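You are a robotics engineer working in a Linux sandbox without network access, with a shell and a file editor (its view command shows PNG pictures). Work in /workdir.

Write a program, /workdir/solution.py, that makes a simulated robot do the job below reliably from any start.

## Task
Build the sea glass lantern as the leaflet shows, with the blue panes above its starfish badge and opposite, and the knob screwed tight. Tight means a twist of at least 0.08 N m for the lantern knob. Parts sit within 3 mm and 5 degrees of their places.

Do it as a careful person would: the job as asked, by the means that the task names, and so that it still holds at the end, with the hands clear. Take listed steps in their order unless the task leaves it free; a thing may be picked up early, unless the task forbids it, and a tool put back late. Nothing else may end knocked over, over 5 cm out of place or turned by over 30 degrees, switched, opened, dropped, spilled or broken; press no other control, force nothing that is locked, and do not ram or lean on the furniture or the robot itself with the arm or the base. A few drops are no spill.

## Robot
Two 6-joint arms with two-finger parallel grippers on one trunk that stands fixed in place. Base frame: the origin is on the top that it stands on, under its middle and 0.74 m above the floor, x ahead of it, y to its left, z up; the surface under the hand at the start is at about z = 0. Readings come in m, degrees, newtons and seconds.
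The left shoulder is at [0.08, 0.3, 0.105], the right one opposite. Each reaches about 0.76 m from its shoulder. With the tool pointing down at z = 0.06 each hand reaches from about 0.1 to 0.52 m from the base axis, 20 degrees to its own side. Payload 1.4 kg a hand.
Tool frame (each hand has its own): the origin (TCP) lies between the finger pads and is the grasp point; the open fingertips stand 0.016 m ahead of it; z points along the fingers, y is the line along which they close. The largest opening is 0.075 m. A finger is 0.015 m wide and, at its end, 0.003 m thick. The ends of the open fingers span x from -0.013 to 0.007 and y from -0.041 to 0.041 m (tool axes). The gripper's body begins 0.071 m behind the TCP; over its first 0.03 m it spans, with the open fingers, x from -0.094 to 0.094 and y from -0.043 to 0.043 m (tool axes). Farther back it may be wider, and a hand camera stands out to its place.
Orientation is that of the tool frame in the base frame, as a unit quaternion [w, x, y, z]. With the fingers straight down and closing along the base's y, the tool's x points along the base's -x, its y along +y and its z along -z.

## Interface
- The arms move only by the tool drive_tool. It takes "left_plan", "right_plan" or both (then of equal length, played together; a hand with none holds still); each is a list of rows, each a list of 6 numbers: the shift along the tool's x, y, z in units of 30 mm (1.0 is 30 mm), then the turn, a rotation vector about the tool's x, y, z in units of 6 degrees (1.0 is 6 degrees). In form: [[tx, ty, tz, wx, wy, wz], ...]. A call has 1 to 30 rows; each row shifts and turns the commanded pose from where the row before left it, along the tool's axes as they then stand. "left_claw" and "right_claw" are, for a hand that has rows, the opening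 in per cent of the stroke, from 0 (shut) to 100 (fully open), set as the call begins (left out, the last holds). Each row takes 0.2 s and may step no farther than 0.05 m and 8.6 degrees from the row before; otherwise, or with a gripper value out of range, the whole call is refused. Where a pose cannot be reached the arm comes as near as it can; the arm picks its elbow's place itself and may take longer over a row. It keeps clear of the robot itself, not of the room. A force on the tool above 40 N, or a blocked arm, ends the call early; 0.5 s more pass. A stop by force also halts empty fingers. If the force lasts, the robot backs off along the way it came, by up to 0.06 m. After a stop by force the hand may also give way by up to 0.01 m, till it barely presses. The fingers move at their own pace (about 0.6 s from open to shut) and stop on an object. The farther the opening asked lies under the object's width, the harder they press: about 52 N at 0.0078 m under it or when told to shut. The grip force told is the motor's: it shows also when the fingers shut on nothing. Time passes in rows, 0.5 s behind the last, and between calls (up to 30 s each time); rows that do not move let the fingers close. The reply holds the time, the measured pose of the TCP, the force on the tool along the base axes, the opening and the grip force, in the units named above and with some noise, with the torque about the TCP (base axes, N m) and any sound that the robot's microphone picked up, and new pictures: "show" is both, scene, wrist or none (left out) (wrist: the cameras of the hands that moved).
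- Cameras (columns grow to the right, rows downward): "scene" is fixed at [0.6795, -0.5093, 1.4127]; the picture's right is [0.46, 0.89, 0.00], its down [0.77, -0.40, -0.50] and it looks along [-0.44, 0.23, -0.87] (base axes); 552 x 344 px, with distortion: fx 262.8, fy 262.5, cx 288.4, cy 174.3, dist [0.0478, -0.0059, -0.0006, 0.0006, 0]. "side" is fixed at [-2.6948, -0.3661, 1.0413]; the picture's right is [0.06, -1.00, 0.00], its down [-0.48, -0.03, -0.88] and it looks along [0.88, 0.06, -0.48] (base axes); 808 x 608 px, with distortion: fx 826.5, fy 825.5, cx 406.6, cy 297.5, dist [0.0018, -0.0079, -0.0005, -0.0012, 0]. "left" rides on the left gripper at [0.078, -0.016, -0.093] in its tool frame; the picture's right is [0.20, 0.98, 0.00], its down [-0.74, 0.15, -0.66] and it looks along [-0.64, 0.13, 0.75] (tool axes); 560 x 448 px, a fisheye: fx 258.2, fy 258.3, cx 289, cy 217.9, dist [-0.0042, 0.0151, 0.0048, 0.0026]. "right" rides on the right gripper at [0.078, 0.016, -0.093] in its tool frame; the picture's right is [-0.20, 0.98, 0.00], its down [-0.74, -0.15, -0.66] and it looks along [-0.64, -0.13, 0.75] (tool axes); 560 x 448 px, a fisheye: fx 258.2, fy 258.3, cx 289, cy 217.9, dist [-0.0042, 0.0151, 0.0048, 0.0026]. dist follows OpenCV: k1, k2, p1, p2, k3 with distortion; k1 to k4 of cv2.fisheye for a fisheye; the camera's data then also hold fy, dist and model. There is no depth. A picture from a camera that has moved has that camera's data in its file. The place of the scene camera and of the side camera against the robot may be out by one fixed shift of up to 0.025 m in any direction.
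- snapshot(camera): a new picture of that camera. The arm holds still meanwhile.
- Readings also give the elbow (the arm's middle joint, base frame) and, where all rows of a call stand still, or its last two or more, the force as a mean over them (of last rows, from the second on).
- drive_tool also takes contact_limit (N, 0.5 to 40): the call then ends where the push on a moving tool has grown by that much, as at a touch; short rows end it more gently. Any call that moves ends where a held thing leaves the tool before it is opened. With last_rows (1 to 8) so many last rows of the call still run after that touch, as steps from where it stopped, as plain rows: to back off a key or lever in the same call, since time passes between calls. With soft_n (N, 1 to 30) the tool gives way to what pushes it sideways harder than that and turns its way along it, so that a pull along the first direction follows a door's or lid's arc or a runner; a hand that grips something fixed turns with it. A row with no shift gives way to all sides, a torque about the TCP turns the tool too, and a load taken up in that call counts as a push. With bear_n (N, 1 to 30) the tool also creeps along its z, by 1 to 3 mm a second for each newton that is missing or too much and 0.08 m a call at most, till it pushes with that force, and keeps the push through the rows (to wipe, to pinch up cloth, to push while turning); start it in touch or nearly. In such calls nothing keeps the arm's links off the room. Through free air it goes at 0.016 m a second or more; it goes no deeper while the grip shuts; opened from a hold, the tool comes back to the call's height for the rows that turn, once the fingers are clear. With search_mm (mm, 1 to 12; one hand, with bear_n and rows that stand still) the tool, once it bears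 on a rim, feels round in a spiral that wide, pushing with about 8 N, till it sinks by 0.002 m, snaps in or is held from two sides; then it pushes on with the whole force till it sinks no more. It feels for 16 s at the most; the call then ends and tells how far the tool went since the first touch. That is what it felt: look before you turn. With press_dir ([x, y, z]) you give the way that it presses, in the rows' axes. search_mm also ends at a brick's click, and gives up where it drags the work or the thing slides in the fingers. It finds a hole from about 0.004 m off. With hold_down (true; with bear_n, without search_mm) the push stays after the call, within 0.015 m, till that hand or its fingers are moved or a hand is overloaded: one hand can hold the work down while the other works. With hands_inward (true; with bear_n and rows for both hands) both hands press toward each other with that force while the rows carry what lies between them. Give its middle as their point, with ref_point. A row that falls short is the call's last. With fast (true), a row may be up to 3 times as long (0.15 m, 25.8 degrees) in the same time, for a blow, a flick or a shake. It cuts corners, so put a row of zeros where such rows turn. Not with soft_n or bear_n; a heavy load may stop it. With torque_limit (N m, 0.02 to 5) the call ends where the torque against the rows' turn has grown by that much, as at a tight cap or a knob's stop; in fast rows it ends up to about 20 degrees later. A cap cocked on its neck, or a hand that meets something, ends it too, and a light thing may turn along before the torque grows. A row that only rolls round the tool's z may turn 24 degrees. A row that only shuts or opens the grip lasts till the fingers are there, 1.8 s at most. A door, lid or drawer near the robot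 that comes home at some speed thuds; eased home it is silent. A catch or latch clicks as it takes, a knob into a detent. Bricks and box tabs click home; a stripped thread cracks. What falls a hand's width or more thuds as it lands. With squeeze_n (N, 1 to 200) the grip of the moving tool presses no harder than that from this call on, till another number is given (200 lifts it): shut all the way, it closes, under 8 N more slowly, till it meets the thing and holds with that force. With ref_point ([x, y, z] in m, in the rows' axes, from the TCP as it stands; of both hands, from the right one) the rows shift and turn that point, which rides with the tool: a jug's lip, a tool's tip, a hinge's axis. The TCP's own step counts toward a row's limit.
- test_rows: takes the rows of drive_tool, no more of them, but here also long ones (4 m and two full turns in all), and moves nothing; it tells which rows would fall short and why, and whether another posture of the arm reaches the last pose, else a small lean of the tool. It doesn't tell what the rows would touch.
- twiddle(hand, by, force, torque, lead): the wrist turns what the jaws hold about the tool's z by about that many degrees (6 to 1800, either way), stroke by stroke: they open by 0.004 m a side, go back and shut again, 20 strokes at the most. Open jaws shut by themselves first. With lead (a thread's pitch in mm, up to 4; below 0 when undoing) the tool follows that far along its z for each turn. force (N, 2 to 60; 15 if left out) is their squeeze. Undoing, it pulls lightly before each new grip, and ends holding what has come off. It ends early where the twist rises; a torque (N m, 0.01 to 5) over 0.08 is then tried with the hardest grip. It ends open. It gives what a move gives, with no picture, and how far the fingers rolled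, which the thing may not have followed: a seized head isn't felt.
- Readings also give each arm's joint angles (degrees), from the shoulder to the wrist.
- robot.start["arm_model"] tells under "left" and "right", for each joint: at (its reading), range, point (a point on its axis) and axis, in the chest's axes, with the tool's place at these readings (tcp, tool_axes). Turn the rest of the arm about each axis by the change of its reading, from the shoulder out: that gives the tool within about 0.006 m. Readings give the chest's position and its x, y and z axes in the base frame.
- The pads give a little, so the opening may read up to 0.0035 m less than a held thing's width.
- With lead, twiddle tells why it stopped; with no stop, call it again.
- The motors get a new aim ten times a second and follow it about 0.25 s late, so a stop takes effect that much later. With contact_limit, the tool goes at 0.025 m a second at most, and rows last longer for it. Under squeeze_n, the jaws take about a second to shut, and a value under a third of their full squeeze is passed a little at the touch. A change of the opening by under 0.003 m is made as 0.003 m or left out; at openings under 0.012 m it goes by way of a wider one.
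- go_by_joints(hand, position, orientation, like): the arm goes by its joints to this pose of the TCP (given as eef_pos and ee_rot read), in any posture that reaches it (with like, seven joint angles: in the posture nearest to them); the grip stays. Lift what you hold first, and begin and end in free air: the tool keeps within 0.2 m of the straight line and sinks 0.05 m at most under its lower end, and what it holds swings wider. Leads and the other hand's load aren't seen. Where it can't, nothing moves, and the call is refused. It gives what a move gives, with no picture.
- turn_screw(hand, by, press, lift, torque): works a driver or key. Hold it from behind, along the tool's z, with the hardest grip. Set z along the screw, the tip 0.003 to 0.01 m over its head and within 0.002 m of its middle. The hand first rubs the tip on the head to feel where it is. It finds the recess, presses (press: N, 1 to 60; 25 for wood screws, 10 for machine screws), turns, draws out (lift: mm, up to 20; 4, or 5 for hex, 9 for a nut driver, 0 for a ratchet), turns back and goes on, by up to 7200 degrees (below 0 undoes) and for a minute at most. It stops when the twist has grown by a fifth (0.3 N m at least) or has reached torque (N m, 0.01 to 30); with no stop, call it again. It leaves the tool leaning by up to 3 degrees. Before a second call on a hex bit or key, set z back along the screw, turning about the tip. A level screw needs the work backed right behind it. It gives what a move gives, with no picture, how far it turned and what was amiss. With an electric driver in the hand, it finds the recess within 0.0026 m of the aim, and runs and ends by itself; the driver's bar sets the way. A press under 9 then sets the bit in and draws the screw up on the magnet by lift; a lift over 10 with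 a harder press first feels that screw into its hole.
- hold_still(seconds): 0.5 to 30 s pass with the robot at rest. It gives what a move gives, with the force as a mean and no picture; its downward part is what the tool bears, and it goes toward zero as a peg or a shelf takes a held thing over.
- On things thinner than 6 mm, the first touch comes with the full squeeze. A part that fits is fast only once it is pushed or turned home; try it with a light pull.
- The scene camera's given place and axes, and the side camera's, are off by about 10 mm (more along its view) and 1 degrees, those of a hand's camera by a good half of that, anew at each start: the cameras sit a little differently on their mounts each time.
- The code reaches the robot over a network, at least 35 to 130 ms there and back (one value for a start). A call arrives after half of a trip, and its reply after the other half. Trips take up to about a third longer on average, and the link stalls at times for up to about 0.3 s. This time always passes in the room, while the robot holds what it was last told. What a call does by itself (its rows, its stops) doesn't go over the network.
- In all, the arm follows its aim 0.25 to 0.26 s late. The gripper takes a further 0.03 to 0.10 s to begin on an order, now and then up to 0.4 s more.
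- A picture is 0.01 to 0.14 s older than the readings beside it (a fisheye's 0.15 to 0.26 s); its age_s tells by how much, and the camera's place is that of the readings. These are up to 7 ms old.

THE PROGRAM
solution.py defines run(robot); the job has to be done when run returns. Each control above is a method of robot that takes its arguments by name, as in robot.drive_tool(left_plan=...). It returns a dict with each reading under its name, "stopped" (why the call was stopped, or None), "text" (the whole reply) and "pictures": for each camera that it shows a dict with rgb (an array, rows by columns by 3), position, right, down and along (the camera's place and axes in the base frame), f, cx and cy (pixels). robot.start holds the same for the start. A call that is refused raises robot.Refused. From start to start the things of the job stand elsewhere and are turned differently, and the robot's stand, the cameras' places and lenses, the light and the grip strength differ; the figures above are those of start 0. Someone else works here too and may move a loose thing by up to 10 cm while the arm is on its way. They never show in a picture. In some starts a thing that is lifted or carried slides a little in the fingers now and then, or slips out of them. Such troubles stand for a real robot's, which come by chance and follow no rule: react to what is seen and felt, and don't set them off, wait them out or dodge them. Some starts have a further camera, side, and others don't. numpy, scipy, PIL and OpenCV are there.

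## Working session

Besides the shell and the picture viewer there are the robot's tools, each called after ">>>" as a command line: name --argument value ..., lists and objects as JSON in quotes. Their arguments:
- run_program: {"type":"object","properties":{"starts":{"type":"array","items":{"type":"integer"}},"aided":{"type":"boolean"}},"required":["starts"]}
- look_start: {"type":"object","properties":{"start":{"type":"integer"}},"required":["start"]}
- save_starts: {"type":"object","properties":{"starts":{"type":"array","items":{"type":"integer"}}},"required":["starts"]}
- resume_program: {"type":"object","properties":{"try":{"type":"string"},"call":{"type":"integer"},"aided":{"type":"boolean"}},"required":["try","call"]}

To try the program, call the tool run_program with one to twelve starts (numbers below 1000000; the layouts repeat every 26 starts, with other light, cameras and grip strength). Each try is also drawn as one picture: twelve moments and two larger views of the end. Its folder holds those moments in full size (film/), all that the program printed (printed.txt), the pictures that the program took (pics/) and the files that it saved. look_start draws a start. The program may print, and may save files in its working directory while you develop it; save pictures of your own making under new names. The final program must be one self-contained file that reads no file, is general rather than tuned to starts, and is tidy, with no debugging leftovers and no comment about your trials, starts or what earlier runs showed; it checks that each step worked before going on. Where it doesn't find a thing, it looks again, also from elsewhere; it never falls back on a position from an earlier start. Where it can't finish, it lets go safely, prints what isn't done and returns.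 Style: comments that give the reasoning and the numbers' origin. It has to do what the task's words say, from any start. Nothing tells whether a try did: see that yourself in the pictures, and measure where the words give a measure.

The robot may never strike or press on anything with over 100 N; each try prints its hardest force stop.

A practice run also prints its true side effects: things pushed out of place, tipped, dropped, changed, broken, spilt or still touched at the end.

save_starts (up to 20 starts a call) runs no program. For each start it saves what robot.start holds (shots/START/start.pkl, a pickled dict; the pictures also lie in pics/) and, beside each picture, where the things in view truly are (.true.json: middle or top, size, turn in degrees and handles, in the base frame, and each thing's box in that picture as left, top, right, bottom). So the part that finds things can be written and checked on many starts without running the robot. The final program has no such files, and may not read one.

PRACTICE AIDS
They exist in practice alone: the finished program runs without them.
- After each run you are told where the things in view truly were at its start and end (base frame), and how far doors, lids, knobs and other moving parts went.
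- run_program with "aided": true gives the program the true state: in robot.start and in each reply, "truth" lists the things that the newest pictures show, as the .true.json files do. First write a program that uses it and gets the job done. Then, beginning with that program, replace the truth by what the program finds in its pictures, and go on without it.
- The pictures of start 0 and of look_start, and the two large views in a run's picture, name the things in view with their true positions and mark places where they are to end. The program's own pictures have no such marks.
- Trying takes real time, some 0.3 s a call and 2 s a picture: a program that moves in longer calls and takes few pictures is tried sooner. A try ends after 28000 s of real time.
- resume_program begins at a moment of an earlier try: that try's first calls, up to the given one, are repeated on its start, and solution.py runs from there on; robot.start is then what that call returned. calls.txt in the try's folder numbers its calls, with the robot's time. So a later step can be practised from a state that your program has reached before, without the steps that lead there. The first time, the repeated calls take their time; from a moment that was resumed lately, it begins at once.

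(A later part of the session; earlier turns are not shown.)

```bash
cd /workdir && cat src/k_arm.py src/l_kit.py src/m_grip.py
```

```text
# ----------------------------------------------------------------------------------------------
# Driving the right arm.
# ----------------------------------------------------------------------------------------------

class Trouble(Exception):
    """A step did not go as it should."""


class Arm:
    """The joints are springs with dry friction. Rows go on from the pose last commanded, so that
    pose is kept track of, and each joint's command is led by what friction and weight take off."""
    STIFFNESS = np.array([300, 380, 380, 16, 20, 11]) * DEG        # N m per degree (measured)

    def __init__(self, robot, world, planner):
        self.robot, self.world, self.planner = robot, world, planner
        self.chain, self.tool = world.chain, world.tool
        self.aim = self.tool.q.copy()       # the joint angles of the commanded pose
        self.lead = np.zeros(6)             # the part of them that is meant for friction
        self.lag = np.array([0.03, 0.12, 0.04, 0.6, 0.6, 0.6])     # degrees that friction takes
        self.droop = np.zeros(6)            # and that weight adds; both are learnt on the way
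        self.reply = robot.start
        self.held, self.grasp = None, 0.0   # the thing in the fingers, and their opening on it

    @property
    def opening(self):
        return self.reply["right_grip_width"]

    @property
    def load(self):
        return self.held and (self.held.shape, self.held.local)

    def take(self, reply):
        self.reply = reply
        self.world.note(reply)

    def send(self, rows, **options):
        try:
            self.take(self.robot.drive_tool(right_plan=np.round(rows, 5).tolist(), **options))
        except self.robot.Refused as refusal:
            self.relax()
            raise Trouble(f"a move was refused ({refusal})") from None
        debug_call(self, rows, options)
        stopped = self.reply["stopped"]
        # Friction and a light push leave a large joint under 2 degrees off its aim.
        if not stopped and np.abs(self.tool.q - self.aim)[:3].max() > 3.5:
            stopped = "the arm fell short of its aim"
        if stopped:
            self.relax()
            self.take(self.robot.hold_still(seconds=1))     # fingers that lost their load shut
            debug_call(self, [], {"hold": 1})
        if self.held and self.opening < self.grasp / 2:
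            thing, self.held = self.held, None
            self.world.lose(thing)
            raise Trouble(f"the {thing.name} slipped out of the fingers")
        if stopped:
            raise Trouble(stopped)

    def anchor(self):
        """Rows are relative, so the pose commanded drifts off the one kept track of, by some 2 mm
        in 50 calls. An absolute order sets it anew."""
        T, like = self.chain.links(self.aim)[0], np.array(self.reply["right_joint angles"])
        like[self.chain.used] = self.aim
        x, y, z, w = Rotation.from_matrix(T[:3, :3]).as_quat()
        with suppress(self.robot.Refused):
            self.take(self.robot.go_by_joints(hand="right", position=T[:3, 3].tolist(),
                                              orientation=[w, x, y, z], like=like.tolist()))
            debug_call(self, [], {"sync": 1})

    def relax(self):
        """Commands the pose at which the arm stands, so that it presses on nothing."""
        self.aim, self.lead = self.tool.q.copy(), np.zeros(6)
        self.anchor()

    def run(self, aims, rest=0, **options):
        """Commands these joint angles, one for each row, and then stands for some rows."""
        poses = self.chain.links(np.vstack([self.aim, *aims]))[0]
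        rows = [to_twist(inv(a) @ b) / np.repeat([30 * MM, 6 * DEG], 3)
                for a, b in zip(poses, poses[1:])] + [np.zeros(6)] * rest
        for first in range(0, len(rows), 30):
            if len(aims):
                self.aim = aims[min(first + 30, len(aims)) - 1]
            last = first + 30 >= len(rows)
            self.send(rows[first:first + 30],
                      **{k: v for k, v in options.items() if last or k != "show"})

    def follow(self, route, pace=35 * MM, rest=1, touching=False, wait=0, **options):
        """Goes along straight lines in joint space, by this much for each row."""
        aims, at = [self.aim] * (1 + wait), self.tool.q
        for goal in route:
            move, at = goal - at, goal
            self.lead = np.where(np.abs(move) > 0.1, self.lag * np.sign(move),
                                 self.lead.clip(-0.6 * self.lag, 0.6 * self.lag))
            ends = aims[-1], goal + self.lead - self.droop
            way = self.chain.links(np.linspace(*ends, 9))[0]
            steps = np.array([to_twist(inv(a) @ b) for a, b in zip(way, way[1:])])
            count = 8 * max(np.linalg.norm(steps[:, :3], axis=1).max() / pace,
                            np.linalg.norm(steps[:, 3:], axis=1).max() / min(7.5 * DEG, pace / 0.2))
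            aims += list(np.linspace(*ends, int(max(count, np.abs(move).max() / 10)) + 2)[1:])
        self.run(aims[1:], rest, **options)
        if not touching:
            miss = (np.abs(move) > 0.5) * (self.tool.q - at).clip(-0.3, 0.3)
            debug_trail(self, move, pace)
            self.droop += 0.25 * miss
            self.lag[3:] = (self.lag - 0.08 * miss * np.sign(move))[3:].clip(0.2, 1)

    def straight(self, goals, step=10 * MM):
        """The joint angles along straight lines through poses of the tool."""
        start, poses = self.tool.pose(), []
        for goal in np.reshape(goals, (-1, 4, 4)):
            twist = to_twist(inv(start) @ goal)
            count = int(max(np.linalg.norm(twist[:3]) / step, np.linalg.norm(twist[3:]) / (4 * DEG)))
            poses += [blend(start, goal, (k + 1) / (count + 1)) for k in range(count + 1)]
            start = goal
        route = [self.tool.q]
        for T in poses:
            route.append(self.planner.nearest(T, route[-1]))
            miss = to_twist(inv(T) @ self.tool.pose_at(route[-1]))
            if np.linalg.norm(miss[:3]) > 2 * MM or np.linalg.norm(miss[3:]) > 6 * DEG:
                raise Trouble("the arm cannot go straight there")
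        return route[1:]

    def slide(self, goals, pace=12 * MM, **options):
        self.follow(self.straight(goals, pace), 1.2 * pace, **options)

    def nudge(self, point, step, rest=3, **options):
        """Shifts a point that rides on the tool with the three large joints alone, which follow
        to 0.5 mm, while friction holds the wrist."""
        q = self.tool.q
        move = np.linalg.solve(self.planner.lever(q, apply(inv(self.tool.pose()), point))[1], step)
        lead = np.r_[np.where(np.abs(move) > 0.05, self.lag[:3] * np.sign(move), self.lead[:3]), 0, 0, 0]
        goal = np.r_[self.aim[:3] + move + (lead - self.lead)[:3], (q - self.droop)[3:]]
        self.lead = lead
        count = int(np.linalg.norm(step) / (2 * MM)) + 1
        self.run(np.linspace(self.aim, goal, count + 1)[1:], rest, **options)

    def strain(self, q, force):
        """By how many degrees the joints give way when the tool pushes with a force."""
        J = self.chain.jacobian(q + self.tool.bend(q), self.tool.mount)[1]
        return J[:3].T @ force / DEG / self.STIFFNESS

    def travel(self, goal, opening=None, **options):
        """Goes to joint angles by a free way; empty fingers take the opening on the way."""
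        self.anchor()
        wide = max(self.opening, opening or 0)
        for margin in (20 * MM, 10 * MM):
            route = self.planner.path(self.tool.q, goal, wide, self.load, margin)
            if route is not None:
                break
        else:
            raise Trouble("no free way")
        if opening is not None:
            options["right_claw"] = self.claw(opening)
        self.follow(route, **options)

    def claw(self, opening):
        return float(np.clip(100 * opening / STROKE, 0, 100))

    def open(self, opening):
        self.held = None
        self.run([], 2, right_claw=self.claw(opening))

    def shut(self, squeeze):
        self.run([], 6, right_claw=0, squeeze_n=squeeze)

    def look(self, *doubted):
        """Learns from the picture of the last call, or from a new one."""
        if "right" not in (self.reply.get("pictures") or {}):
            self.run([], 2, show="wrist")
        shot = self.world.shot(self.reply)
        self.world.observe(shot, doubted)
        debug_look(self, shot)
        return shot


# ----------------------------------------------------------------------------------------------
# Finding the kit.
# ----------------------------------------------------------------------------------------------

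# Stances (azimuth, reach, height, tilt, roll) from which the camera sees all that the arm can
# reach. They lie high over the tallest part, so they are safe before anything has been seen.
SURVEY = [(-15, 0.22, 0.18, 12, 0), (25, 0.24, 0.18, 12, 0), (65, 0.22, 0.18, 12, 0),
          (45, 0.33, 0.21, 28, 20), (15, 0.33, 0.21, 28, 0), (-10, 0.38, 0.21, 28, -20)]
SECOND_SURVEY = [(-45, 0.28, 0.2, 22, 0), (0, 0.3, 0.2, 22, 25), (35, 0.17, 0.17, 5, 0),
                 (85, 0.2, 0.18, 12, 0), (65, 0.33, 0.21, 28, 0), (-25, 0.42, 0.22, 35, 0)]


class Kit:
    """The things on the bench. The base's axes are turned so that its badge faces along -y."""

    def __init__(self, world, arm):
        self.world, self.arm = world, arm
        self.surveys, self.racks = [SURVEY, SECOND_SURVEY], {}
        # Up first, then round.
        rise = arm.planner.stance(arm.tool.q[0], 0.26, 0.185, 15, 0)
        arm.follow(arm.planner.solve(rise[None])[0], rest=0, right_claw=arm.claw(8 * MM))
        self.shots = self.survey(self.surveys.pop(0))
        self.base = self.insist("base", self.find_base)
        self.insist("starfish badge", self.find_badge)
        self.find("leaflet", leaflet_shape(), needed=False)
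        # Large things first: once known, they are masked out in the search for the others.
        self.roof = self.find("roof", roof_shape())
        self.frame = self.find("top frame", frame_shape())
        self.panes = self.find_board("pane", PANE_RACKS, pane_shape("glass"), PANE_SEATS)
        self.posts = self.find_board("post", POST_RACKS, post_shape(), POST_SEATS)
        self.holder = self.find("candle holder", holder_shape())
        self.candle = self.find("candle", candle_shape())
        self.knob = self.find("knob", knob_shape())
        for thing in (self.roof, self.frame, self.holder, self.candle, self.knob):
            world.settle(thing)
        self.sort_panes()

    def visit(self, postures, *doubted):
        """Pictures from each of these postures that the arm finds a way to."""
        shots = []
        for q in postures:
            with suppress(Trouble):
                self.arm.travel(q, rest=3, show="wrist")
                shots.append(self.arm.look(*doubted))
        return shots

    def survey(self, stances):
        arm, planner = self.arm, self.arm.planner
        q = planner.solve(np.array([planner.stance(*stance) for stance in stances]))[0]
        return self.visit(q[planner.clearance(q, arm.opening, planner.obstacles(), arm.load) > 20 * MM])

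    def inspect(self, thing):
        return self.visit(self.arm.planner.vantages(thing, self.arm.opening, self.arm.load), thing)

    def insist(self, name, attempt, needed=True):
        """What the attempt finds in the pictures so far, or else in more from elsewhere."""
        while True:
            found = attempt()
            if found or (not self.surveys and not needed):
                return found
            if not self.surveys:
                raise Trouble(f"the {name} is not to be seen")
            self.shots += self.survey(self.surveys.pop(0))

    def find_base(self):
        # Till the base has shown how the arm errs, the pictures are too far apart to be joined.
        world, shape = self.world, base_shape()
        for shot in self.shots[1:] + self.shots[:1]:
            found = world.seek(shape, [shot], least=0.8)
            if found:
                base = world.add("base", shape)
                order = sorted(self.shots, key=lambda other: np.abs(other.q - shot.q).sum())
                world.place(base, (found[0], order))
                world.floors.append((base, (68 * MM, 68 * MM), DECK * MM))
                spots = MM * np.array([(x, y, DECK) for x in (-55, -35, 0, 35, 55) for y in (-36, 36)])
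                white = np.median(world.samples(base, spots, EZ, self.shots)[0], 0)
                world.white = white / white[1]
                return base
        return None

    def find_badge(self):
        """The badge is a blue plate, 40 mm wide, round the starfish in the middle of one side."""
        spots = MM * np.array([(x, -68, z) for x in (-15, -11, 11, 15) for z in (19, 23, 27)])
        for turn in (spin(90 * k) for k in range(4)):
            blue = self.world.samples(self.base, apply(turn, spots), -turn[:3, 1], self.shots)[1]["blue"]
            if blue.sum() > 0.4 * (len(blue) + 5):
                self.base.turn(turn)
                return True
        return False

    def find(self, name, shape, needed=True):
        found = self.insist(name, lambda: self.world.seek(shape, self.shots), needed)
        if found:
            thing = self.world.add(name, shape)
            self.world.place(thing, found)
            return thing
        return None

    def find_board(self, name, racks, shape, seats):
        """A board is sought together with the four parts that stand in its racks."""
        world = self.world
        found = self.insist(name + " board",
                            lambda: world.seek(board_shape(racks, shape, seats), self.shots))
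        board = world.add(name + " board", board_shape(racks))
        parts = [world.add(name, shape, board, seat, spread(np.array([1.5, 0.7, 0.3]), 1))
                 for seat in seats]
        world.place(board, found, parts)
        world.floors.append((board, (130 * MM, 120 * MM), BOARD * MM))
        self.racks[name] = board
        return parts

    def sort_panes(self):
        spots = MM * np.array([(x, 0, z) for x in range(-32, 33, 8) for z in range(30, 88, 8)])
        blueness = []
        for pane in self.panes:
            faces = [self.world.samples(pane, spots, side * EY, self.shots)[1] for side in (-1, 1)]
            blue, green = (sum(face[colour].sum() for face in faces) for colour in ("blue", "green"))
            blueness.append((blue + 1) / (blue + green + 2))
        debug("blueness", np.round(blueness, 2))
        for rank, k in enumerate(np.argsort(blueness)):
            colour = "green" if rank < 2 else "blue"
            self.panes[k].name, self.panes[k].shape = colour + " pane", pane_shape(colour)

    def refind(self, thing, guesses=()):
        """Looks closely at where a thing was, and then all round, for where it is now. What rides
        on it is sought with it."""
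        world = self.world
        riders, before = world.riders(thing), thing.pose()
        shape = thing.shape
        if riders:
            shape = Shape(period=360)
            for member in (thing, *riders):
                shape.include(member.shape, inv(before) @ member.pose())
            shape.finish()
        least = 0.7 if thing is self.base else 0.55
        for stances in (SURVEY, SECOND_SURVEY, None):
            shots = self.inspect(thing)
            if shots and not thing.shape.loose and thing.fit.match > 0.75:
                return
            found = shots and world.seek(shape, shots, [thing, *riders],
                                         apply(thing.pose(), shape.middle),
                                         [thing.pose(), *guesses], least)
            if found:
                break
            if stances is None:
                raise Trouble(f"the {thing.name} is not to be seen")
            shots = self.survey(stances)
            found = shots and world.seek(shape, shots, [thing, *riders], least=least)
            if found:
                thing.put(None, found[0], slack(thing, 4, 5))
        T, shots = found
        # Of the turns at which it looks the same, the one nearest to how it stood.
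        T = max(T @ turns_of(thing.shape), key=lambda turned: turned[:3, 0] @ before[:3, 0])
        moved = np.linalg.norm(apply(T, shape.middle) - apply(before, shape.middle))
        debug("refind", thing.name, "moved %.1f" % (moved / MM), "tilt %.0f" % angle_between(T[:3, 2], EZ))
        if shape.loose and not riders or moved > 8 * MM:
            world.place(thing, (T, shots), riders)
            world.settle(thing)


# ----------------------------------------------------------------------------------------------
# Ways to hold each part, places to put it, and the choice among them.
# ----------------------------------------------------------------------------------------------

def grip(tilt, lowest, across=0.0):
    """The hand in a part's axes: closing along y round y = across, leaning by tilt, with the
    fingers' lowest point at a height (mm)."""
    T = spin(180 - tilt, EY)
    tips = apply(T, MM * np.array([(7, 0, 16), (-13, 0, 16)]))
    return shift(-apply(T, (0, 0, 6 * MM))[0], across * MM, lowest * MM - tips[:, 2].min()) @ T


def turning_grips(height, most=150):
    """Grips for a part that is not upright: the fingers' ends close on its axis, at a height."""
    return [(shift(z=height * MM) @ spin(180 - tilt, EY) @ shift(2 * MM, 0, -10 * MM), 1)
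            for tilt in range(-most, most + 1, 15)]


class Handling:
    """grips: (hand in the part's axes, cost); `turning` ones serve only to lay it down anew.
    width: of the part between the pads; gap: how much wider they open; squeeze (N); lift: how far
    it must go straight up to be free; play: how exactly it must meet its seat."""

    def __init__(self, shape, grips, turning, width, gap, squeeze, lift, play):
        balls = hand_probe(round(width) + 4)
        rows = [(T, cost, k < len(grips)) for k, (T, cost) in enumerate(grips + turning)
                if (shape.distance(apply(T, balls[:, :3])) > balls[:, 3] / 2).all()]
        self.grips, self.costs, self.final = map(np.array, zip(*rows))
        self.width, self.open, self.squeeze = width * MM, (width + gap) * MM, squeeze
        self.lift, self.play = lift * MM, play * MM


HOLDER = Handling(holder_shape(), [(grip(tilt, low), abs(tilt) / 10 + (low - 8) / 2)
                                   for tilt in range(-30, 41, 10) for low in (8, 12)],
                  turning_grips(11), width=50, gap=18, squeeze=25, lift=15, play=0.6)
CANDLE = Handling(candle_shape(), [(grip(tilt, 23), abs(tilt) / 10) for tilt in range(-50, 61, 10)],
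                  turning_grips(24), width=38, gap=26, squeeze=20, lift=15, play=0.7)
# The arm cannot hold the hand upright at the height of the posts' tops, so it leans.
POST = Handling(post_shape(), [(grip(tilt, low), tilt / 25 + low / 15)
                               for tilt in range(30, 72, 2) for low in (96, 86, 76, 66, 56)]
                + [(T, 12) for T, _ in turning_grips(75, 60)],
                turning_grips(60, 120), width=18, gap=24, squeeze=200, lift=24, play=0.5)
PANE = Handling(pane_shape("glass"), [(grip(tilt, low), abs(tilt) / 30 + (70 - low) / 30)
                                      for tilt in range(-50, 66, 5) for low in (70, 60, 50, 40)],
                [], width=4, gap=18, squeeze=40, lift=22, play=0.7)
FRAME = Handling(frame_shape(), [(grip(tilt, 1.5, PITCH * side), abs(tilt) / 15)
                                 for tilt in range(-30, 46, 5) for side in (-1, 1)],
                 [], width=24, gap=20, squeeze=50, lift=15, play=0.7)
ROOF = Handling(roof_shape(), [(grip(tilt, 36), abs(tilt) / 15) for tilt in range(-30, 56, 5)],
                [], width=35.8, gap=26, squeeze=40, lift=15, play=0.7)
KNOB = Handling(knob_shape(), [(grip(tilt, 9), abs(tilt - 35) / 15) for tilt in range(20, 66, 5)],
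                turning_grips(19), width=27.5, gap=26, squeeze=20, lift=15, play=0.6)


class Seat:
    """A part's pose in a frame (a thing; None: the table). In mm above that: entry, where it meets
    what guides it; clear, where it can touch nothing; drop, from where it may be left to fall."""

    def __init__(self, frame, local, entry=0.0, clear=0.0, drop=0.0):
        self.frame, self.local = frame, local
        self.entry, self.clear, self.drop = entry * MM, max(entry, clear) * MM, drop * MM

    def origin(self):
        return np.eye(4) if self.frame is None else self.frame.pose()

    def pose(self, x=0.0, y=0.0, z=0.0):
        return self.origin() @ shift(x, y, z) @ self.local

    def miss(self, thing):
        """How far off a thing is, along the frame's axes."""
        return (inv(self.origin()) @ thing.pose())[:3, 3] - self.local[:3, 3]

    def skew(self, thing):
        """By how many degrees a thing is turned out of the seat, as far as that shows."""
        R, period = (inv(self.pose()) @ thing.pose())[:3, :3], thing.shape.period
        return max(angle_between(R[:, 2], EZ), abs(wrap(heading(R[:, 0]), period)) if period else 0)


def turns_of(shape):
    return np.array([spin(a) for a in np.arange(0, 360, shape.period or 15)])


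def rate_grips(planner, thing, T, handling, grips, rise, drop=0.0, leeway=0.0):
    """The cost of each (turn, grip) for a part at pose T that also has to be carried `rise`
    straight up from there; and the height, up to `drop`, at which the hand would let go. A grip
    that is taken already is allowed some leeway (degrees at a limit, mm at an obstacle)."""
    hands = (T @ turns_of(thing.shape)[:, None] @ grips).reshape(-1, 4, 4)
    obstacles = planner.obstacles([thing])
    cost, let_go = np.full(len(hands), np.inf), np.zeros(len(hands))
    # The fingers have to point downward and close about level.
    left = np.flatnonzero((hands[:, 2, 2] < -0.2) & (np.abs(hands[:, 2, 1]) < 0.45))
    top, room, cramped = np.zeros((len(hands), 6)), np.zeros(len(hands)), np.zeros(len(hands))
    if len(left):
        top[left], reached = planner.solve(shift(z=rise) @ hands[left], None, leeway)
        left = left[reached]
        room[left] = planner.clearance(top[left], handling.width, obstacles)
        left = left[room[left] > (1 - leeway) * MM]
    if len(left):       # the open hand should be able to come and go along its fingers
        q, reached = planner.solve(shift(z=drop + 10 * MM) @ hands[left] @ shift(z=-30 * MM), top[left])
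        cramped[left] = ~reached | (planner.clearance(q, handling.open, obstacles) < 3 * MM)
    for height in np.arange(0, drop + MM, 10 * MM):
        if not len(left):
            break
        q, reached = planner.solve(shift(z=height) @ hands[left], top[left], leeway)
        gap = np.min([room[left]] + [planner.clearance(q, opening, obstacles)
                                     for opening in (handling.width, handling.open)], 0)
        spare = np.minimum(planner.spare(q), planner.spare(top[left]))
        # With the elbow bent less than 55 degrees the arm overshoots small steps by millimetres.
        own = 0.06 * np.maximum(10 - spare, 0) ** 2 + 0.06 * np.maximum(11 - gap / MM, 0) ** 2 \
            + 0.008 * np.maximum(55 - top[left, 2], 0) ** 2 + 0.15 * height / MM + 0.002 * np.abs(q[:, 4:] - (90, 0)).sum(1) \
            + 15 * np.abs(hands[left, 2, 1]) + 8 * cramped[left]
        better = reached & (gap > (1 - leeway) * MM) & (own < cost[left])
        cost[left[better]], let_go[left[better]] = own[better], height
        left = left[~(reached & (gap > 4 * MM))]
    return cost.reshape(-1, len(grips)), let_go.reshape(-1, len(grips))


def rate_seat(planner, thing, seat, handling, grips, leeway=0.0):
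    return rate_grips(planner, thing, seat.pose(), handling, grips, seat.clear + 4 * MM, seat.drop, leeway)
```

```bash
cd /workdir && cat src/j_plan.py src/e_belief.py src/z_debug.py; cat dev.py ed.py sum.py
```

```text
# ----------------------------------------------------------------------------------------------
# Planning. The arm does not keep clear of the room by itself.
# ----------------------------------------------------------------------------------------------

def thin(points, cell):
    return points[np.unique(np.floor(points / cell), axis=0, return_index=True)[1]]


@lru_cache(None)
def hand_probe(opening):
    """Balls (x, y, z, radius) in the tool's axes that cover the hand; coarser far from the tips."""
    shape = hand_shape(opening)
    points = np.vstack([shape.corners, shape.points, shape.skin[0]])
    zones = ((-20, 20, 5, 0), (-62.5, -20, 11, 2), (-200, -62.5, 20, 7))
    balls = []
    for low, high, cell, radius in zones:
        own = thin(points[(points[:, 2] >= low * MM) & (points[:, 2] < high * MM)], cell * MM)
        balls.append(np.c_[own, np.full(len(own), radius * MM)])
    camera = [(86, 18, -102, 30), (55, 10, -100, 22), (25, 5, -92, 20)]
    return np.vstack(balls + [np.array(camera) * MM])


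class Planner:
    def __init__(self, world, start):
        self.world, self.chain, self.tool = world, world.chain, world.tool
        # Room is left for corrections, and the elbow stays off its stretch (at 14 degrees).
        self.limits = self.chain.limits + (2.5, -2.5)
        self.limits[2, 0] = 24
        self.limits[4] = 15, 165
        # The mast between the arms has a round foot, and leans back.
        mast = Shape()
        mast.drum((53, 0), (53, 50), (35, 110))
        mast.solid([(x - 0.27 * (z - 100), y, z) for x in (-25, 25) for y in (-25, 25) for z in (100, 700)])
        other = Shape()
        other.block((-115, 115), (-65, 65), (-260, 25))
        # The arm's own foot is a plate with the first motor on it, and the shoulder above that.
        foot = Shape()
        foot.solid([(40 * x, y * wide, z) for x, y in CORNERS for wide, z in ((100, 0), (100, 20), (40, 70))])
        foot.drum((55, 60), (55, 150))
        self.fixed = [(mast.finish(), shift(-0.015)), (other.finish(), reading_pose(start, "left")),
                      (foot.finish(), shift(*self.chain.points[0, :2]))]
        random = np.random.default_rng(0)
        self.resorts = self.solve(np.array([
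            self.stance(*random.uniform((-60, 0.18, 0.17, 10, -30), (90, 0.42, 0.33, 60, 30)))
            for _ in range(300)]))
        self.resorts = self.resorts[0][self.resorts[1]]

    def stance(self, azimuth, reach, height, tilt, roll):
        """A tool pose about the arm's first axis, with the fingers leaning outward by tilt."""
        return shift(*self.chain.points[0, :2]) @ spin(azimuth) @ shift(reach, 0, height) \
            @ spin(180 - tilt, EY) @ spin(roll)

    def solve(self, targets, guess=None, leeway=0.0):
        """The joint readings that put the true tool at each pose, and which poses it reaches."""
        if guess is None:
            guess = np.tile([0.0, 25, 80, 50, 90, 0], (len(targets), 1))
            away = apply(targets, (-0.044, 0, -0.17)) - self.chain.points[0]
            guess[:, 0] = np.arctan2(away[:, 1], away[:, 0]) / DEG
        q, reached = self.chain.solve(targets, guess, self.tool.mount, self.limits + (-8, 8))
        q = q - self.tool.bend(q - self.tool.bend(q))
        return q, reached & (self.spare(q) > -leeway)

    def nearest(self, target, q):
        """The joint readings near q for a pose; at a joint's limit the tool leans instead."""
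        low, high = (self.limits + (-2, 2)).T
        weights = np.repeat([1, 0.02], 3)
        for _ in range(3):
            T, J = self.chain.jacobian(q + self.tool.bend(q), self.tool.mount)
            miss = np.r_[target[:3, 3] - T[:3, 3], rotvec(target[:3, :3] @ T[:3, :3].T)]
            q = q + lsq_linear(J * weights[:, None] / MM, miss * weights / MM, (low - q, high - q), "bvls").x
        return q

    def lever(self, q, spot):
        """Where a spot of the tool is, and how it moves for each degree of the three large joints."""
        T, J = self.chain.jacobian(q + self.tool.bend(q), self.tool.mount)
        return apply(T, spot), J[:3, :3] + np.cross(J[3:, :3].T, T[:3, :3] @ spot).T

    def raised(self, q, spot, height):
        """The joint angles that lift a spot of the tool with the wrist left as it is, by a height
        or as far as the elbow allows."""
        goal = self.lever(q, spot)[0]
        for _ in range(8):
            goal = goal + height / 8 * EZ
            point, J = self.lever(q, spot)
            higher = q + np.r_[np.linalg.solve(J, goal - point), 0, 0, 0]
            if higher[2] < self.limits[2, 0] - 4:
                break
            q = higher
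        return q

    def spare(self, q):
        """How far the joints are from their limits, in degrees."""
        return np.minimum(q - self.limits[:, 0], self.limits[:, 1] - q).min(-1)

    def obstacles(self, ignore=()):
        return self.fixed + [(thing.shape, thing.pose()) for thing in self.world.things
                             if thing.parent is not self.world.hand and thing not in ignore]

    def clearance(self, q, opening, obstacles, load=None):
        """For each row of q, how far the arm stays from the table and the obstacles, up to
        30 mm. The load is a shape with its pose in the hand."""
        T, joints, _ = self.chain.links(q + self.tool.bend(q), self.tool.mount)
        balls = hand_probe(round(opening / MM))
        if load is not None:
            points = apply(load[1], load[0].cloud)
            balls = np.vstack([balls, np.c_[points, np.zeros(len(points))]])
        # The wrist's two motors and the forearm.
        links = [joints[:, 4]] + [joints[:, 3] + s * (joints[:, 2] - joints[:, 3])
                                  for s in np.linspace(0, 1, 6)]
        points = np.concatenate([apply(T, balls[:, :3]), np.stack(links, 1)], 1).astype(np.float32)
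        radii = np.r_[balls[:, 3], [0.05] * len(links)].astype(np.float32)
        lows = points[..., 2] - radii
        room = np.minimum(lows.min(1), 30 * MM)
        # The hand may meet its own upper arm, which the robot keeps some 60 mm clear.
        own, upper = points[:, :len(balls)] - joints[:, None, 1], joints[:, 2] - joints[:, 1]
        share = np.clip(own @ upper[..., None] / (upper[0] @ upper[0]), 0, 1)
        apart = np.linalg.norm(own - share * upper[:, None], axis=2) - balls[:, 3]
        room = np.minimum(room, apart.min(1) - 60 * MM)
        for shape, place in obstacles:
            corners = apply(place, shape.corners)
            rows, columns = np.nonzero(lows < corners[:, 2].max() + 30 * MM)
            own = apply(inv(place).astype(np.float32), points[rows, columns])
            box = np.maximum(shape.low - own, own - shape.high).max(1) - radii[columns]
            near = box < room[rows]
            if near.any():
                gap = np.maximum(shape.distance(own[near]) - radii[columns[near]], box[near])
                np.minimum.at(room, rows[near], gap)
        return room

    def vantages(self, thing, opening, load=None):
        """Two postures from which the camera has a thing's place in sight, from different sides.
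        That place lies ahead of the hand, where the fingers hide nothing."""
        middle = apply(thing.pose(), thing.shape.middle)
        back = 70 * MM + thing.shape.radius
        poses = np.array([shift(*middle) @ spin(azimuth) @ spin(180 - tilt, EY) @ shift(-0.02, 0, -far)
                          for azimuth in range(0, 360, 20) for tilt in (0, 15, 30, 45, 60)
                          for far in (back, back + 0.05)])
        q, reached = self.solve(poses)
        q = q[reached]
        q = q[self.clearance(q, opening, self.obstacles(), load) > 20 * MM]
        eyes = (self.tool.pose_at(q) @ self.world.camera.local)[:, :3, 3]
        points = apply(thing.pose(), thing.shape.cloud[::len(thing.shape.cloud) // 40 + 1])
        others = [(shape, inv(T)) for shape, T in self.obstacles([thing, *self.world.riders(thing)])]
        hidden = [np.any([shape.hides(apply(T, eye), apply(T, points), -2 * MM) for shape, T in others], 0)
                  for eye in eyes]
        rays = middle - eyes
        worth = (1.05 - np.mean(hidden, -1)) / np.linalg.norm(rays, axis=1) * (1 - unit(rays)[:, 2])
        if not len(q):
            return []
        first = worth.argmax()
        apart = np.linalg.norm(unit(rays) - unit(rays[first]), axis=1)
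        return [q[first], q[(worth * np.minimum(apart, 0.6)).argmax()]]

    def line(self, a, b, degrees=2.0):
        return np.linspace(a, b, int(np.abs(b - a).max() / degrees) + 2)

    def path(self, start, goal, opening, load=None, margin=15 * MM):
        """Joint angles to go through, along straight lines in joint space; None if none is free.
        Near its ends a way needs only as much room as the ends have themselves."""
        obstacles = self.obstacles()
        ends = np.array([start, goal])
        tips = self.tool.pose_at(ends)[:, :3, 3]
        at_ends = self.clearance(ends, opening, obstacles, load)

        def free(a, b):
            way = self.line(a, b)
            far = np.linalg.norm(self.tool.pose_at(way)[:, None, :3, 3] - tips, axis=2)
            need = np.minimum((at_ends - 0.5 * MM + 0.1 * far).min(1), margin)
            return all((self.clearance(way[part], opening, obstacles, load) >= need[part]).all()
                       for part in (slice(2, None, 4), slice(None)) if len(way[part]))

        if free(start, goal):
            return [goal]
        # Otherwise by way of poses above the ends, or of the resorts high over the table.
        above = np.array([shift(z=up) @ T @ spin(lean, EY) @ shift(z=-back)
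                          for T in self.tool.pose_at(ends) for up in (0.02, 0.05, 0.09, 0.14)
                          for lean in (0, -15, -30) for back in (0, 0.04)])
        above, reached = self.solve(above)
        nodes = np.vstack([above[reached], self.resorts])
        nodes = nodes[self.clearance(nodes, opening, obstacles, load) > 0.6 * margin]
        nodes = np.vstack([ends, nodes])
        weights = np.array([1, 1, 1, 0.7, 0.6, 0.4])
        lengths = np.linalg.norm((nodes[:, None] - nodes) * weights, axis=2) + 8
        lengths[0, 1] = lengths[1, 0] = 0
        passed = set()
        for _ in range(250):
            before = dijkstra(lengths, indices=0, return_predecessors=True)[1]
            if before[1] < 0:
                break
            route = [1]
            while route[0]:
                route.insert(0, before[route[0]])
            for a, b in zip(route, route[1:]):
                if (a, b) not in passed and not free(nodes[a], nodes[b]):
                    lengths[a, b] = lengths[b, a] = 0
                    break
                passed.add((a, b))
            else:
                return list(nodes[route[1:]])
        return None


# ----------------------------------------------------------------------------------------------
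# What is believed: one Kalman filter over the arm's faults and the poses of all things.
# ----------------------------------------------------------------------------------------------

def spread(shift_mm, turn_deg):
    """The covariance of a twist, from standard deviations (one, or one for each axis)."""
    sigma = np.r_[np.full(3, MM) * shift_mm, np.full(3, DEG) * turn_deg]
    return np.diag(sigma ** 2)


class Belief:
    def __init__(self):
        self.cov = np.zeros((0, 0))
        self.members = []

    def add(self, member, cov):
        self.members.append(member)
        self.cov = block_diag(self.cov, cov)
        return slice(len(self.cov) - len(cov), len(self.cov))

    def relation(self, frame, thing):
        """The thing's pose in a frame (None: the table's), and how the state bears on it."""
        if frame is None:
            return thing.pose(), thing.gain()
        T = inv(frame.pose()) @ thing.pose()
        return T, thing.gain() - adjoint(inv(T)) @ frame.gain()

    def learn(self, gain, info, pull):
        """Takes in a measurement of gain @ state, given in information form."""
        PH = self.cov @ gain.T
        K = PH @ np.linalg.inv(np.eye(len(info)) + info @ gain @ PH)
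        step = K @ pull
        self.cov -= K @ info @ PH.T
        self.cov = (self.cov + self.cov.T) / 2
        for member in self.members:
            member.nudge(step[member.slot])


class Thing:
    """A pose that rides on a parent (None: the table), with a shape."""

    def __init__(self, belief, name, shape, parent=None, local=np.eye(4), cov=np.zeros((6, 6))):
        self.belief, self.name, self.shape = belief, name, shape
        self.parent, self.local = parent, local
        self.slot = belief.add(self, cov)

    def nudge(self, step):
        self.local = self.local @ from_twist(step)

    def pose(self):
        return self.local if self.parent is None else self.parent.pose() @ self.local

    def gain(self):
        if self.parent is None:
            H = np.zeros((6, len(self.belief.cov)))
        else:
            H = adjoint(inv(self.local)) @ self.parent.gain()
        H[:, self.slot] += np.eye(6)
        return H

    def put(self, parent, local, cov):
        """Forgets where the thing was."""
        self.parent, self.local = parent, local
        self.belief.cov[self.slot, :] = self.belief.cov[:, self.slot] = 0
        self.loosen(cov)

    def loosen(self, cov):
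        self.belief.cov[self.slot, self.slot] += cov

    def turn(self, T):
        """Takes other axes for a thing that looks the same in them."""
        self.local, A, P = self.local @ T, adjoint(inv(T)), self.belief.cov
        P[self.slot, :] = A @ P[self.slot, :]
        P[:, self.slot] = P[:, self.slot] @ A.T

    def hand_over(self, parent):
        """Lets the thing ride on another parent from now on."""
        self.local, H = self.belief.relation(parent, self)
        self.parent = parent
        P = self.belief.cov
        P[self.slot, :] = H @ P
        P[:, self.slot] = P @ H.T

    def confine(self, frame, local, cov):
        """Learns that the thing lies at `local` in a frame, within cov."""
        T, H = self.belief.relation(frame, self)
        info = np.linalg.inv(cov)
        self.belief.learn(H, info, info @ to_twist(inv(T) @ local))


import time as _time
np.set_printoptions(precision=2, suppress=True, linewidth=200)
_log = open("log.txt", "a")
_count = [0, 0]


def debug(*a):
    print(*a, file=_log, flush=True)


def debug_call(arm, rows, options):
    r = arm.reply
    _count[0] += 1
    print(_count[0], r["time"], *arm.tool.q.round(3), *arm.aim.round(3), *r.get("right_mean force", r["right_ft_force"]), *r["right_torque"], file=open("state.txt", "a"))
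    text = [l for l in r["text"].split("\n") if l and not l.startswith(("left_", "right_", "chest", "time", "right joints", "left joints", "stops so"))]
    debug("  #%d t%.0f rows %d" % (_count[0], r["time"], len(rows)), " ".join("%s=%s" % (k[:7], v if not isinstance(v, float) else round(v, 1)) for k, v in options.items() if k not in ("show", "press_dir")),
          "F", np.array(r.get("right_mean force", r["right_ft_force"])).round(0), "w %.1f/%.0f" % (r["right_grip_width"] * 1e3, r["right_gripper_force"]), "dq", (arm.tool.q - arm.aim).round(1), " | ".join(dict.fromkeys(text))[:130])


def debug_look(arm, shot):
    _count[1] += 1
    im = cv2.resize(shot.picture.rgb[..., ::-1].astype("u1"), None, fx=2, fy=2, interpolation=cv2.INTER_CUBIC)
    line = ""
    for t in arm.world.things:
        f = t.fit
        if f.seen > 8:
            line += " %s %.2f" % (t.name.split()[-1][:5], f.match) + ("(%.1f)" % (np.linalg.norm(f.step[:3]) * 1e3) if np.linalg.norm(f.step[:3]) > 0.001 else "")
        if hasattr(f, "outline"):
            for p, m in zip(f.outline.pixels, f.misses):
                cv2.circle(im, tuple(((p + 0.5) * 32 - 8).astype(int)), 16, (0, 255, 0) if abs(m) < 1 else (0, 0, 255), -1, cv2.LINE_AA, 4)
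    cv2.imwrite("L%03d.jpg" % _count[1], im)
    debug("   L%d" % _count[1], line)
    import pickle
    pickle.dump(dict(call=_count[0], q=shot.q, camera=arm.world.camera.pose(), mount=arm.world.camera.local, opening=arm.opening, truth=arm.reply.get("truth"),
                     data={k: (np.asarray(v, "u1") if k == "rgb" else v) for k, v in arm.reply["pictures"]["right"].items()},
                     things=[(t.name, t.pose()) for t in arm.world.things]), open("L%03d.pkl" % _count[1], "wb"))


def debug_trail(arm, move, pace):
    print(_count[0], pace, *move.round(2), *(arm.tool.q - arm.aim).round(3), *arm.tool.q.round(1), *(arm.lead - arm.droop).round(3), file=open("trail.txt", "a"))


def debug_save(job, name):
    import pickle
    class P(pickle.Pickler):
        def persistent_id(self, o):
            if o is job.arm.robot:
                return "robot"
            if isinstance(o, type) and globals().get(o.__name__) is o and o.__module__ == __name__:
                return o.__name__
        def reducer_override(self, o):
            if not isinstance(o, type) and type(o).__module__ == __name__ and not isinstance(o, Exception):
                return object.__new__, (type(o),), o.__dict__
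            return NotImplemented
    P(open("ck_%s.pkl" % name, "wb")).dump((job, _count))
    debug("CHECKPOINT", name, "call", _count[0])


def debug_load(robot, path):
    import pickle
    class U(pickle.Unpickler):
        def persistent_load(self, k):
            return robot if k == "robot" else globals()[k]
    job, _count[:] = U(open(path, "rb")).load()
    debug("RESUMED", path, "dq", job.world.chain.read(robot.start) - job.world.tool.q)
    return job


def debug_miss(tag, thing, seat):
    T, H = thing.belief.relation(seat.frame, thing)
    R = rotvec(T[:3, :3] @ seat.local[:3, :3].T) / DEG
    debug("ST", tag, (seat.miss(thing) / MM).round(1), R.round(1), "sd", (np.sqrt(np.diag(H @ thing.belief.cov @ H.T)) / MM)[:3].round(1))


def debug_wide(thing, fit, wide, scale):
    print(_count[1] + 1, thing.name.split()[-1], "held" if thing.parent is not None and thing.parent.name == "hand" else "free", scale, "seen %.0f match %.2f %.2f score %.1f %.1f" % (fit.seen, fit.match, wide.match, fit.score, wide.score),
          (to_twist(inv(fit.pose) @ wide.pose) / np.repeat([MM, DEG], 3)).round(1), "TAKEN" * bool(wide.match > max(0.7, fit.match) and wide.score > 1.05 * fit.score + 4), file=open("wide.txt", "a"))
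import pickle,glob,os,json,sys,time
for f in sorted(glob.glob('/workdir/src/[a-y]_*.py')): exec(compile(open(f).read(),f,'exec'))
from mont import mont
np.set_printoptions(precision=3,suppress=True,linewidth=190)
def load(run):
    log=pickle.load(open(f'{run}/log.pkl','rb'))
    files={c:sorted(glob.glob(f'{run}/pics/*_{c}.png'))[1:] for c in('left','right')}
    out=[];k={'left':0,'right':0}
    for l in log:
        for c,p in l['pics'].items():
            if c in k:
                f=files[c][k[c]];k[c]+=1
                out.append(dict(file=f,hand=c,meta={**p,'rgb':cv2.imread(f)[...,::-1]},l=l))
    return out
def start(s): return pickle.load(open(f'/workdir/shots/{s}/start.pkl','rb'))
def truth(s):
    th={}
    for k in (s%26,s%26+26):
      for f in glob.glob(f'/workdir/shots/{k}/pics/*.true.json'):
        for t in json.load(open(f))['things']: th[(t['name'],tuple(t['centre']))]=t
    th=list(th.values());names={t['name'] for t in th};dy=-0.07*(s%26 in(4,22))
    def add(n,c,y=-45): 
        if n not in names: th.append(dict(name=n,centre=c,yaw=y,tilt=0))
    add('lantern base',[0.398,-0.175+dy,0.019]);add('brass candle holder',[0.209,-0.063+dy,0.019])
    for n,k,x in(('lantern post board','lantern post',.096),('lantern pane board','mosaic pane',-.0745)):
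        P=[t for t in th if t['name'].endswith(k)];c=np.mean([t['centre'] for t in P],0);y=P[0]['yaw']
        add(n,list(c-x*np.array([np.cos(y*DEG),np.sin(y*DEG),0])),y)
    return th
def draw(pic,outs,scale=2):
    im=cv2.resize(pic.rgb[...,::-1].astype('u1'),None,fx=scale,fy=scale,interpolation=cv2.INTER_CUBIC)
    for o in outs:
        ms=getattr(o,'misses',None);o=getattr(o,'outline',o)
        if not hasattr(o,'pixels'): continue
        for k,p in enumerate(o.pixels):
            col=(0,0,255) if ms is None or not abs(ms[k])<1 else (0,255,0)
            cv2.circle(im,tuple(((p+0.5)*scale*16-8).astype(int)),16,col,-1,cv2.LINE_AA,4)
    return im
def debug(*a): print(*a)
def debug_call(*a): pass
def debug_look(*a): pass
def debug_trail(*a): pass
def debug_save(*a): pass
def debug_trail(*a): pass
def debug_save(*a): pass
class _Robot:
    class Refused(Exception): pass
def ck(path):
    class U(pickle.Unpickler):
        def persistent_load(self, k): return _Robot() if k == "robot" else globals()[k]
    return U(open(path, "rb")).load()[0]
def debug_miss(*a): pass
def debug_wide(*a): pass
def sub(f,a,b,n=1):
    s=open('/workdir/src/'+f).read()
    assert s.count(a)>=1,(f,a)
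    assert n!=1 or s.count(a)==1,(f,a,s.count(a))
    open('/workdir/src/'+f,'w').write(s.replace(a,b))
def between(f,a,b,new):
    """replaces from the start of a up to (not including) b; b None = to the end"""
    s=open('/workdir/src/'+f).read()
    assert s.count(a)==1,(f,a,s.count(a))
    i=s.index(a);j=len(s) if b is None else s.index(b,i+1)
    open('/workdir/src/'+f,'w').write(s[:i]+new+s[j:])
"""sum.py NNN : digest of the logs of one run_program call"""
import sys,glob,re
for d in sorted(glob.glob('runs/%03d_*'%int(sys.argv[1])),key=lambda d:int(d.split('start')[1])):
    s=int(d.split('start')[1]);out='';t=0;n=0;call=0;fmax=0;strokes=[]
    def flush():
        global out,n
        if n>1: out+='x%d'%n
        n=0
    for l in open(d+'/log.txt'):
        m=re.match(r'  #(\d+) t(\d+) .*F \[(.*?)\]',l)
        if m:
            call,t=int(m[1]),int(m[2]);f=sum(float(x)**2 for x in m[3].split())**.5
            if f>16: out+=' <%dN#%d>'%(f,call)
        elif l.startswith('====='): flush();out+=' '+l.split()[-1][:3]
        elif l.startswith('TRIAL'): n+=1
        elif l.startswith('choose') and ' goal 1 ' not in l: flush();out+='(rest)'
        elif l.startswith('TROUBLE'): flush();out+=' [#%d %s]'%(call,l[8:].strip().replace('the ','')[:48])
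        elif l.startswith('refind') and float(l.split('moved')[1].split()[0])>12: out+=' {%s}'%l[7:].strip()
        elif l.startswith('stroke'): strokes.append(l)
        elif l.startswith(('GAVE','DONE')): flush();out+=' '+l.strip()[:60]
    if strokes: out+=' strokes %d last %s'%(len(strokes),' '.join('%s/%s'%(x.split()[3],x.split()[5]) for x in strokes[-4:]))
    p=open(d+'/printed.txt').read() if glob.glob(d+'/printed.txt') else ''
    if 'Traceback' in p or 'Error' in p: out+=' ERR '+p.strip()[-300:]
    print('%d(L%d) t%d:'%(s,s%26,t),out)
```

```bash
cd /workdir && python sum.py 24; for s in 104 105 110; do echo == $s; grep -n -A200 'CHECKPOINT 13' runs/024_start$s/log.txt | grep -E 'sweep|stroke|TROUBLE|CHECK' | head -40; done
```

```text
104(L0) t965:  hol can pos pos pos pos pan pan pan pan fra roo kno DONE strokes 22 last 0.06/2.5 0.06/2.3 0.63/2.0 0.3/1.9
105(L1) t1078:  hol can pos pos pos pos pan pan pan pan fra roo kno [#377 stopped in row 20 (right hand): held thing left ] [#398 stopped in row 23 (right hand): held thing left ] [#418 stopped in row 18 (right hand): held thing left ] GAVE UP stopped in row 18 (right hand): the held thing left  strokes 23 last 0.08/2.5 0.71/2.2 0.72/1.9 0.28/1.9
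107(L3) t1087:  hol can(rest)x2 posx2 pos pos pos pan pan pan pan fra roo kno(rest)(rest)x2 DONE strokes 22 last 0.06/2.5 0.03/2.1 0.24/2.0 0.29/1.9
108(L4) t1117:  hol can pos pos pos posx2 pan pan pan pan frax10 [#273 top frame does not go in] roo knox2 DONE strokes 22 last 0.06/2.6 0.1/2.3 0.38/2.0 0.33/2.0
109(L5) t999:  hol can posx4 pos pos pos pan pan pan pan fra roo kno DONE strokes 22 last 0.06/2.6 0.03/2.4 0.25/2.2 0.27/2.0
110(L6) t1064:  hol can pos pos pos pos pan pan panx2 pan fra roo kno [#392 stopped in row 19 (right hand): held thing left ] [#413 stopped in row 19 (right hand): held thing left ] [#428 stopped in row 19 (right hand): held thing left ] GAVE UP stopped in row 19 (right hand): the held thing left  strokes 22 last 0.08/2.2 0.04/1.9 0.58/1.7 0.2/1.8
114(L10) t758:  hol can [#59 it does not sit in its place] [#99 candle is not to be seen] [#139 candle is not to be seen] [#179 candle is not to be seen] [#219 candle is not to be seen] [#259 candle is not to be seen] [#299 candle is not to be seen] [#339 candle is not to be seen] GAVE UP candle: the candle is not to be seen
115(L11) t682:  hol can pos pos pos pos panx4 [#181 it does not sit in its place] {blue pane moved 29.7 tilt 5}(rest) [#193 blue pane is not where it was] {blue pane moved 36.4 tilt 6}(rest) [#205 no room for fingers at blue pane] {blue pane moved 37.6 tilt 7}(rest) [#217 blue pane is not where it was] {blue pane moved 41.0 tilt 7} [#245 blue pane is not where it was] {blue pane moved 90.4 tilt 1}(rest) [#287 blue pane is not where it was] {blue pane moved 87.4 tilt 16} [#299 no room for fingers at blue pane] {blue pane moved 69.7 tilt 2}(rest) [#311 blue pane is not where it was] GAVE UP blue pane: the blue pane is not where it was
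120(L16) t276:  hol can(rest) [#38 candle is not where it was] {candle moved 78.1 tilt 89} [#48 hand finds no way to take candle to its place] [#58 hand finds no way to take candle to its place] [#68 hand finds no way to take candle to its place] [#78 hand finds no way to take candle to its place] [#88 hand finds no way to take candle to its place] [#98 hand finds no way to take candle to its place] [#108 hand finds no way to take candle to its place] GAVE UP candle: the hand finds no way to take the candle to 
126(L22) t1018:  hol canx2 pos pos pos pos <16N#130>x2 pan pan pan pan fra [#230 base is not where it was] roo knox3 DONE strokes 22 last 0.1/2.6 0.09/2.4 0.32/2.2 0.41/2.1
== 104
655:CHECKPOINT 13 call 267
656-sweep 70 -35 30
672-stroke 105 torque 0.07 height 7.5 match 0.95
680-stroke 210 torque 0.08 height 7.3 match 0.94
688-stroke 315 torque 0.13 height 7.0 match 0.94
696-stroke 420 torque 0.07 height 6.8 match 0.99
704-stroke 525 torque 0.06 height 6.6 match 0.94
712-stroke 630 torque 0.06 height 6.4 match 0.96
720-stroke 735 torque 0.07 height 6.1 match 0.95
728-stroke 840 torque 0.06 height 5.8 match 0.99
736-stroke 945 torque 0.08 height 5.7 match 0.96
744-stroke 1050 torque 0.07 height 5.4 match 0.96
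752-stroke 1155 torque 0.08 height 5.0 match 0.95
760-stroke 1260 torque 0.11 height 4.7 match 0.98
768-stroke 1365 torque 0.06 height 4.4 match 0.96
776-stroke 1470 torque 0.07 height 4.1 match 0.96
784-stroke 1575 torque 0.05 height 3.7 match 0.95
792-stroke 1680 torque 0.07 height 3.5 match 0.98
800-stroke 1785 torque 0.11 height 3.3 match 0.98
808-stroke 1890 torque 0.06 height 2.8 match 0.98
816-stroke 1995 torque 0.06 height 2.5 match 0.98
824-stroke 2100 torque 0.06 height 2.3 match 0.97
832-stroke 2205 torque 0.63 height 2.0 match 0.98
840-stroke 2310 torque 0.3 height 1.9 match 0.95
== 105
648:CHECKPOINT 13 call 263
649-sweep 75 -30 30
665-stroke 105 torque 0.05 height 7.6 match 0.94
673-stroke 210 torque 0.09 height 7.3 match 0.95
681-stroke 315 torque 0.04 height 7.1 match 0.95
689-stroke 420 torque 0.1 height 6.8 match 0.95
697-stroke 525 torque 0.09 height 6.5 match 0.95
705-stroke 630 torque 0.07 height 6.3 match 0.95
713-stroke 735 torque 0.09 height 6.0 match 0.95
721-stroke 840 torque 0.07 height 5.8 match 0.95
729-stroke 945 torque 0.07 height 5.6 match 0.94
737-stroke 1050 torque 0.06 height 5.4 match 0.95
745-stroke 1155 torque 0.11 height 5.1 match 0.94
753-stroke 1260 torque 0.06 height 4.9 match 0.94
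761-stroke 1365 torque 0.08 height 4.7 match 0.95
769-stroke 1470 torque 0.07 height 4.4 match 0.94
777-stroke 1575 torque 0.08 height 4.0 match 0.95
785-stroke 1680 torque 0.07 height 3.7 match 0.94
793-stroke 1785 torque 0.08 height 3.4 match 0.95
801-stroke 1890 torque 0.11 height 3.1 match 0.95
809-stroke 1995 torque 0.09 height 2.8 match 0.94
817-stroke 2100 torque 0.08 height 2.5 match 0.93
825-stroke 2205 torque 0.71 height 2.2 match 0.96
831-TROUBLE stopped in row 20 (right hand): the held thing left the tool; the commanded pose is now the measured one
840-sweep 75 -30 30
== 110
667:CHECKPOINT 13 call 274
668-sweep 70 -35 30
684-stroke 105 torque 0.07 height 7.6 match 0.89
692-stroke 210 torque 0.07 height 7.4 match 0.91
701-stroke 315 torque 0.08 height 7.2 match 0.90
709-stroke 420 torque 0.06 height 6.9 match 0.91
717-stroke 525 torque 0.05 height 6.6 match 0.93
726-stroke 630 torque 0.03 height 6.3 match 0.93
734-stroke 735 torque 0.07 height 6.0 match 0.92
742-stroke 840 torque 0.04 height 5.6 match 0.89
750-stroke 945 torque 0.05 height 5.4 match 0.92
758-stroke 1050 torque 0.08 height 5.1 match 0.91
766-stroke 1155 torque 0.08 height 4.8 match 0.93
774-stroke 1260 torque 0.07 height 4.3 match 0.93
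782-stroke 1365 torque 0.07 height 4.1 match 0.89
790-stroke 1470 torque 0.07 height 3.9 match 0.94
799-stroke 1575 torque 0.06 height 3.6 match 0.93
807-stroke 1680 torque 0.07 height 3.3 match 0.91
816-stroke 1785 torque 0.06 height 2.8 match 0.91
824-stroke 1890 torque 0.04 height 2.5 match 0.92
832-stroke 1995 torque 0.08 height 2.2 match 0.92
840-stroke 2100 torque 0.04 height 1.9 match 0.90
848-stroke 2205 torque 0.58 height 1.7 match 0.89
854-TROUBLE stopped in row 19 (right hand): the held thing left the tool; the commanded pose is now the measured one
```

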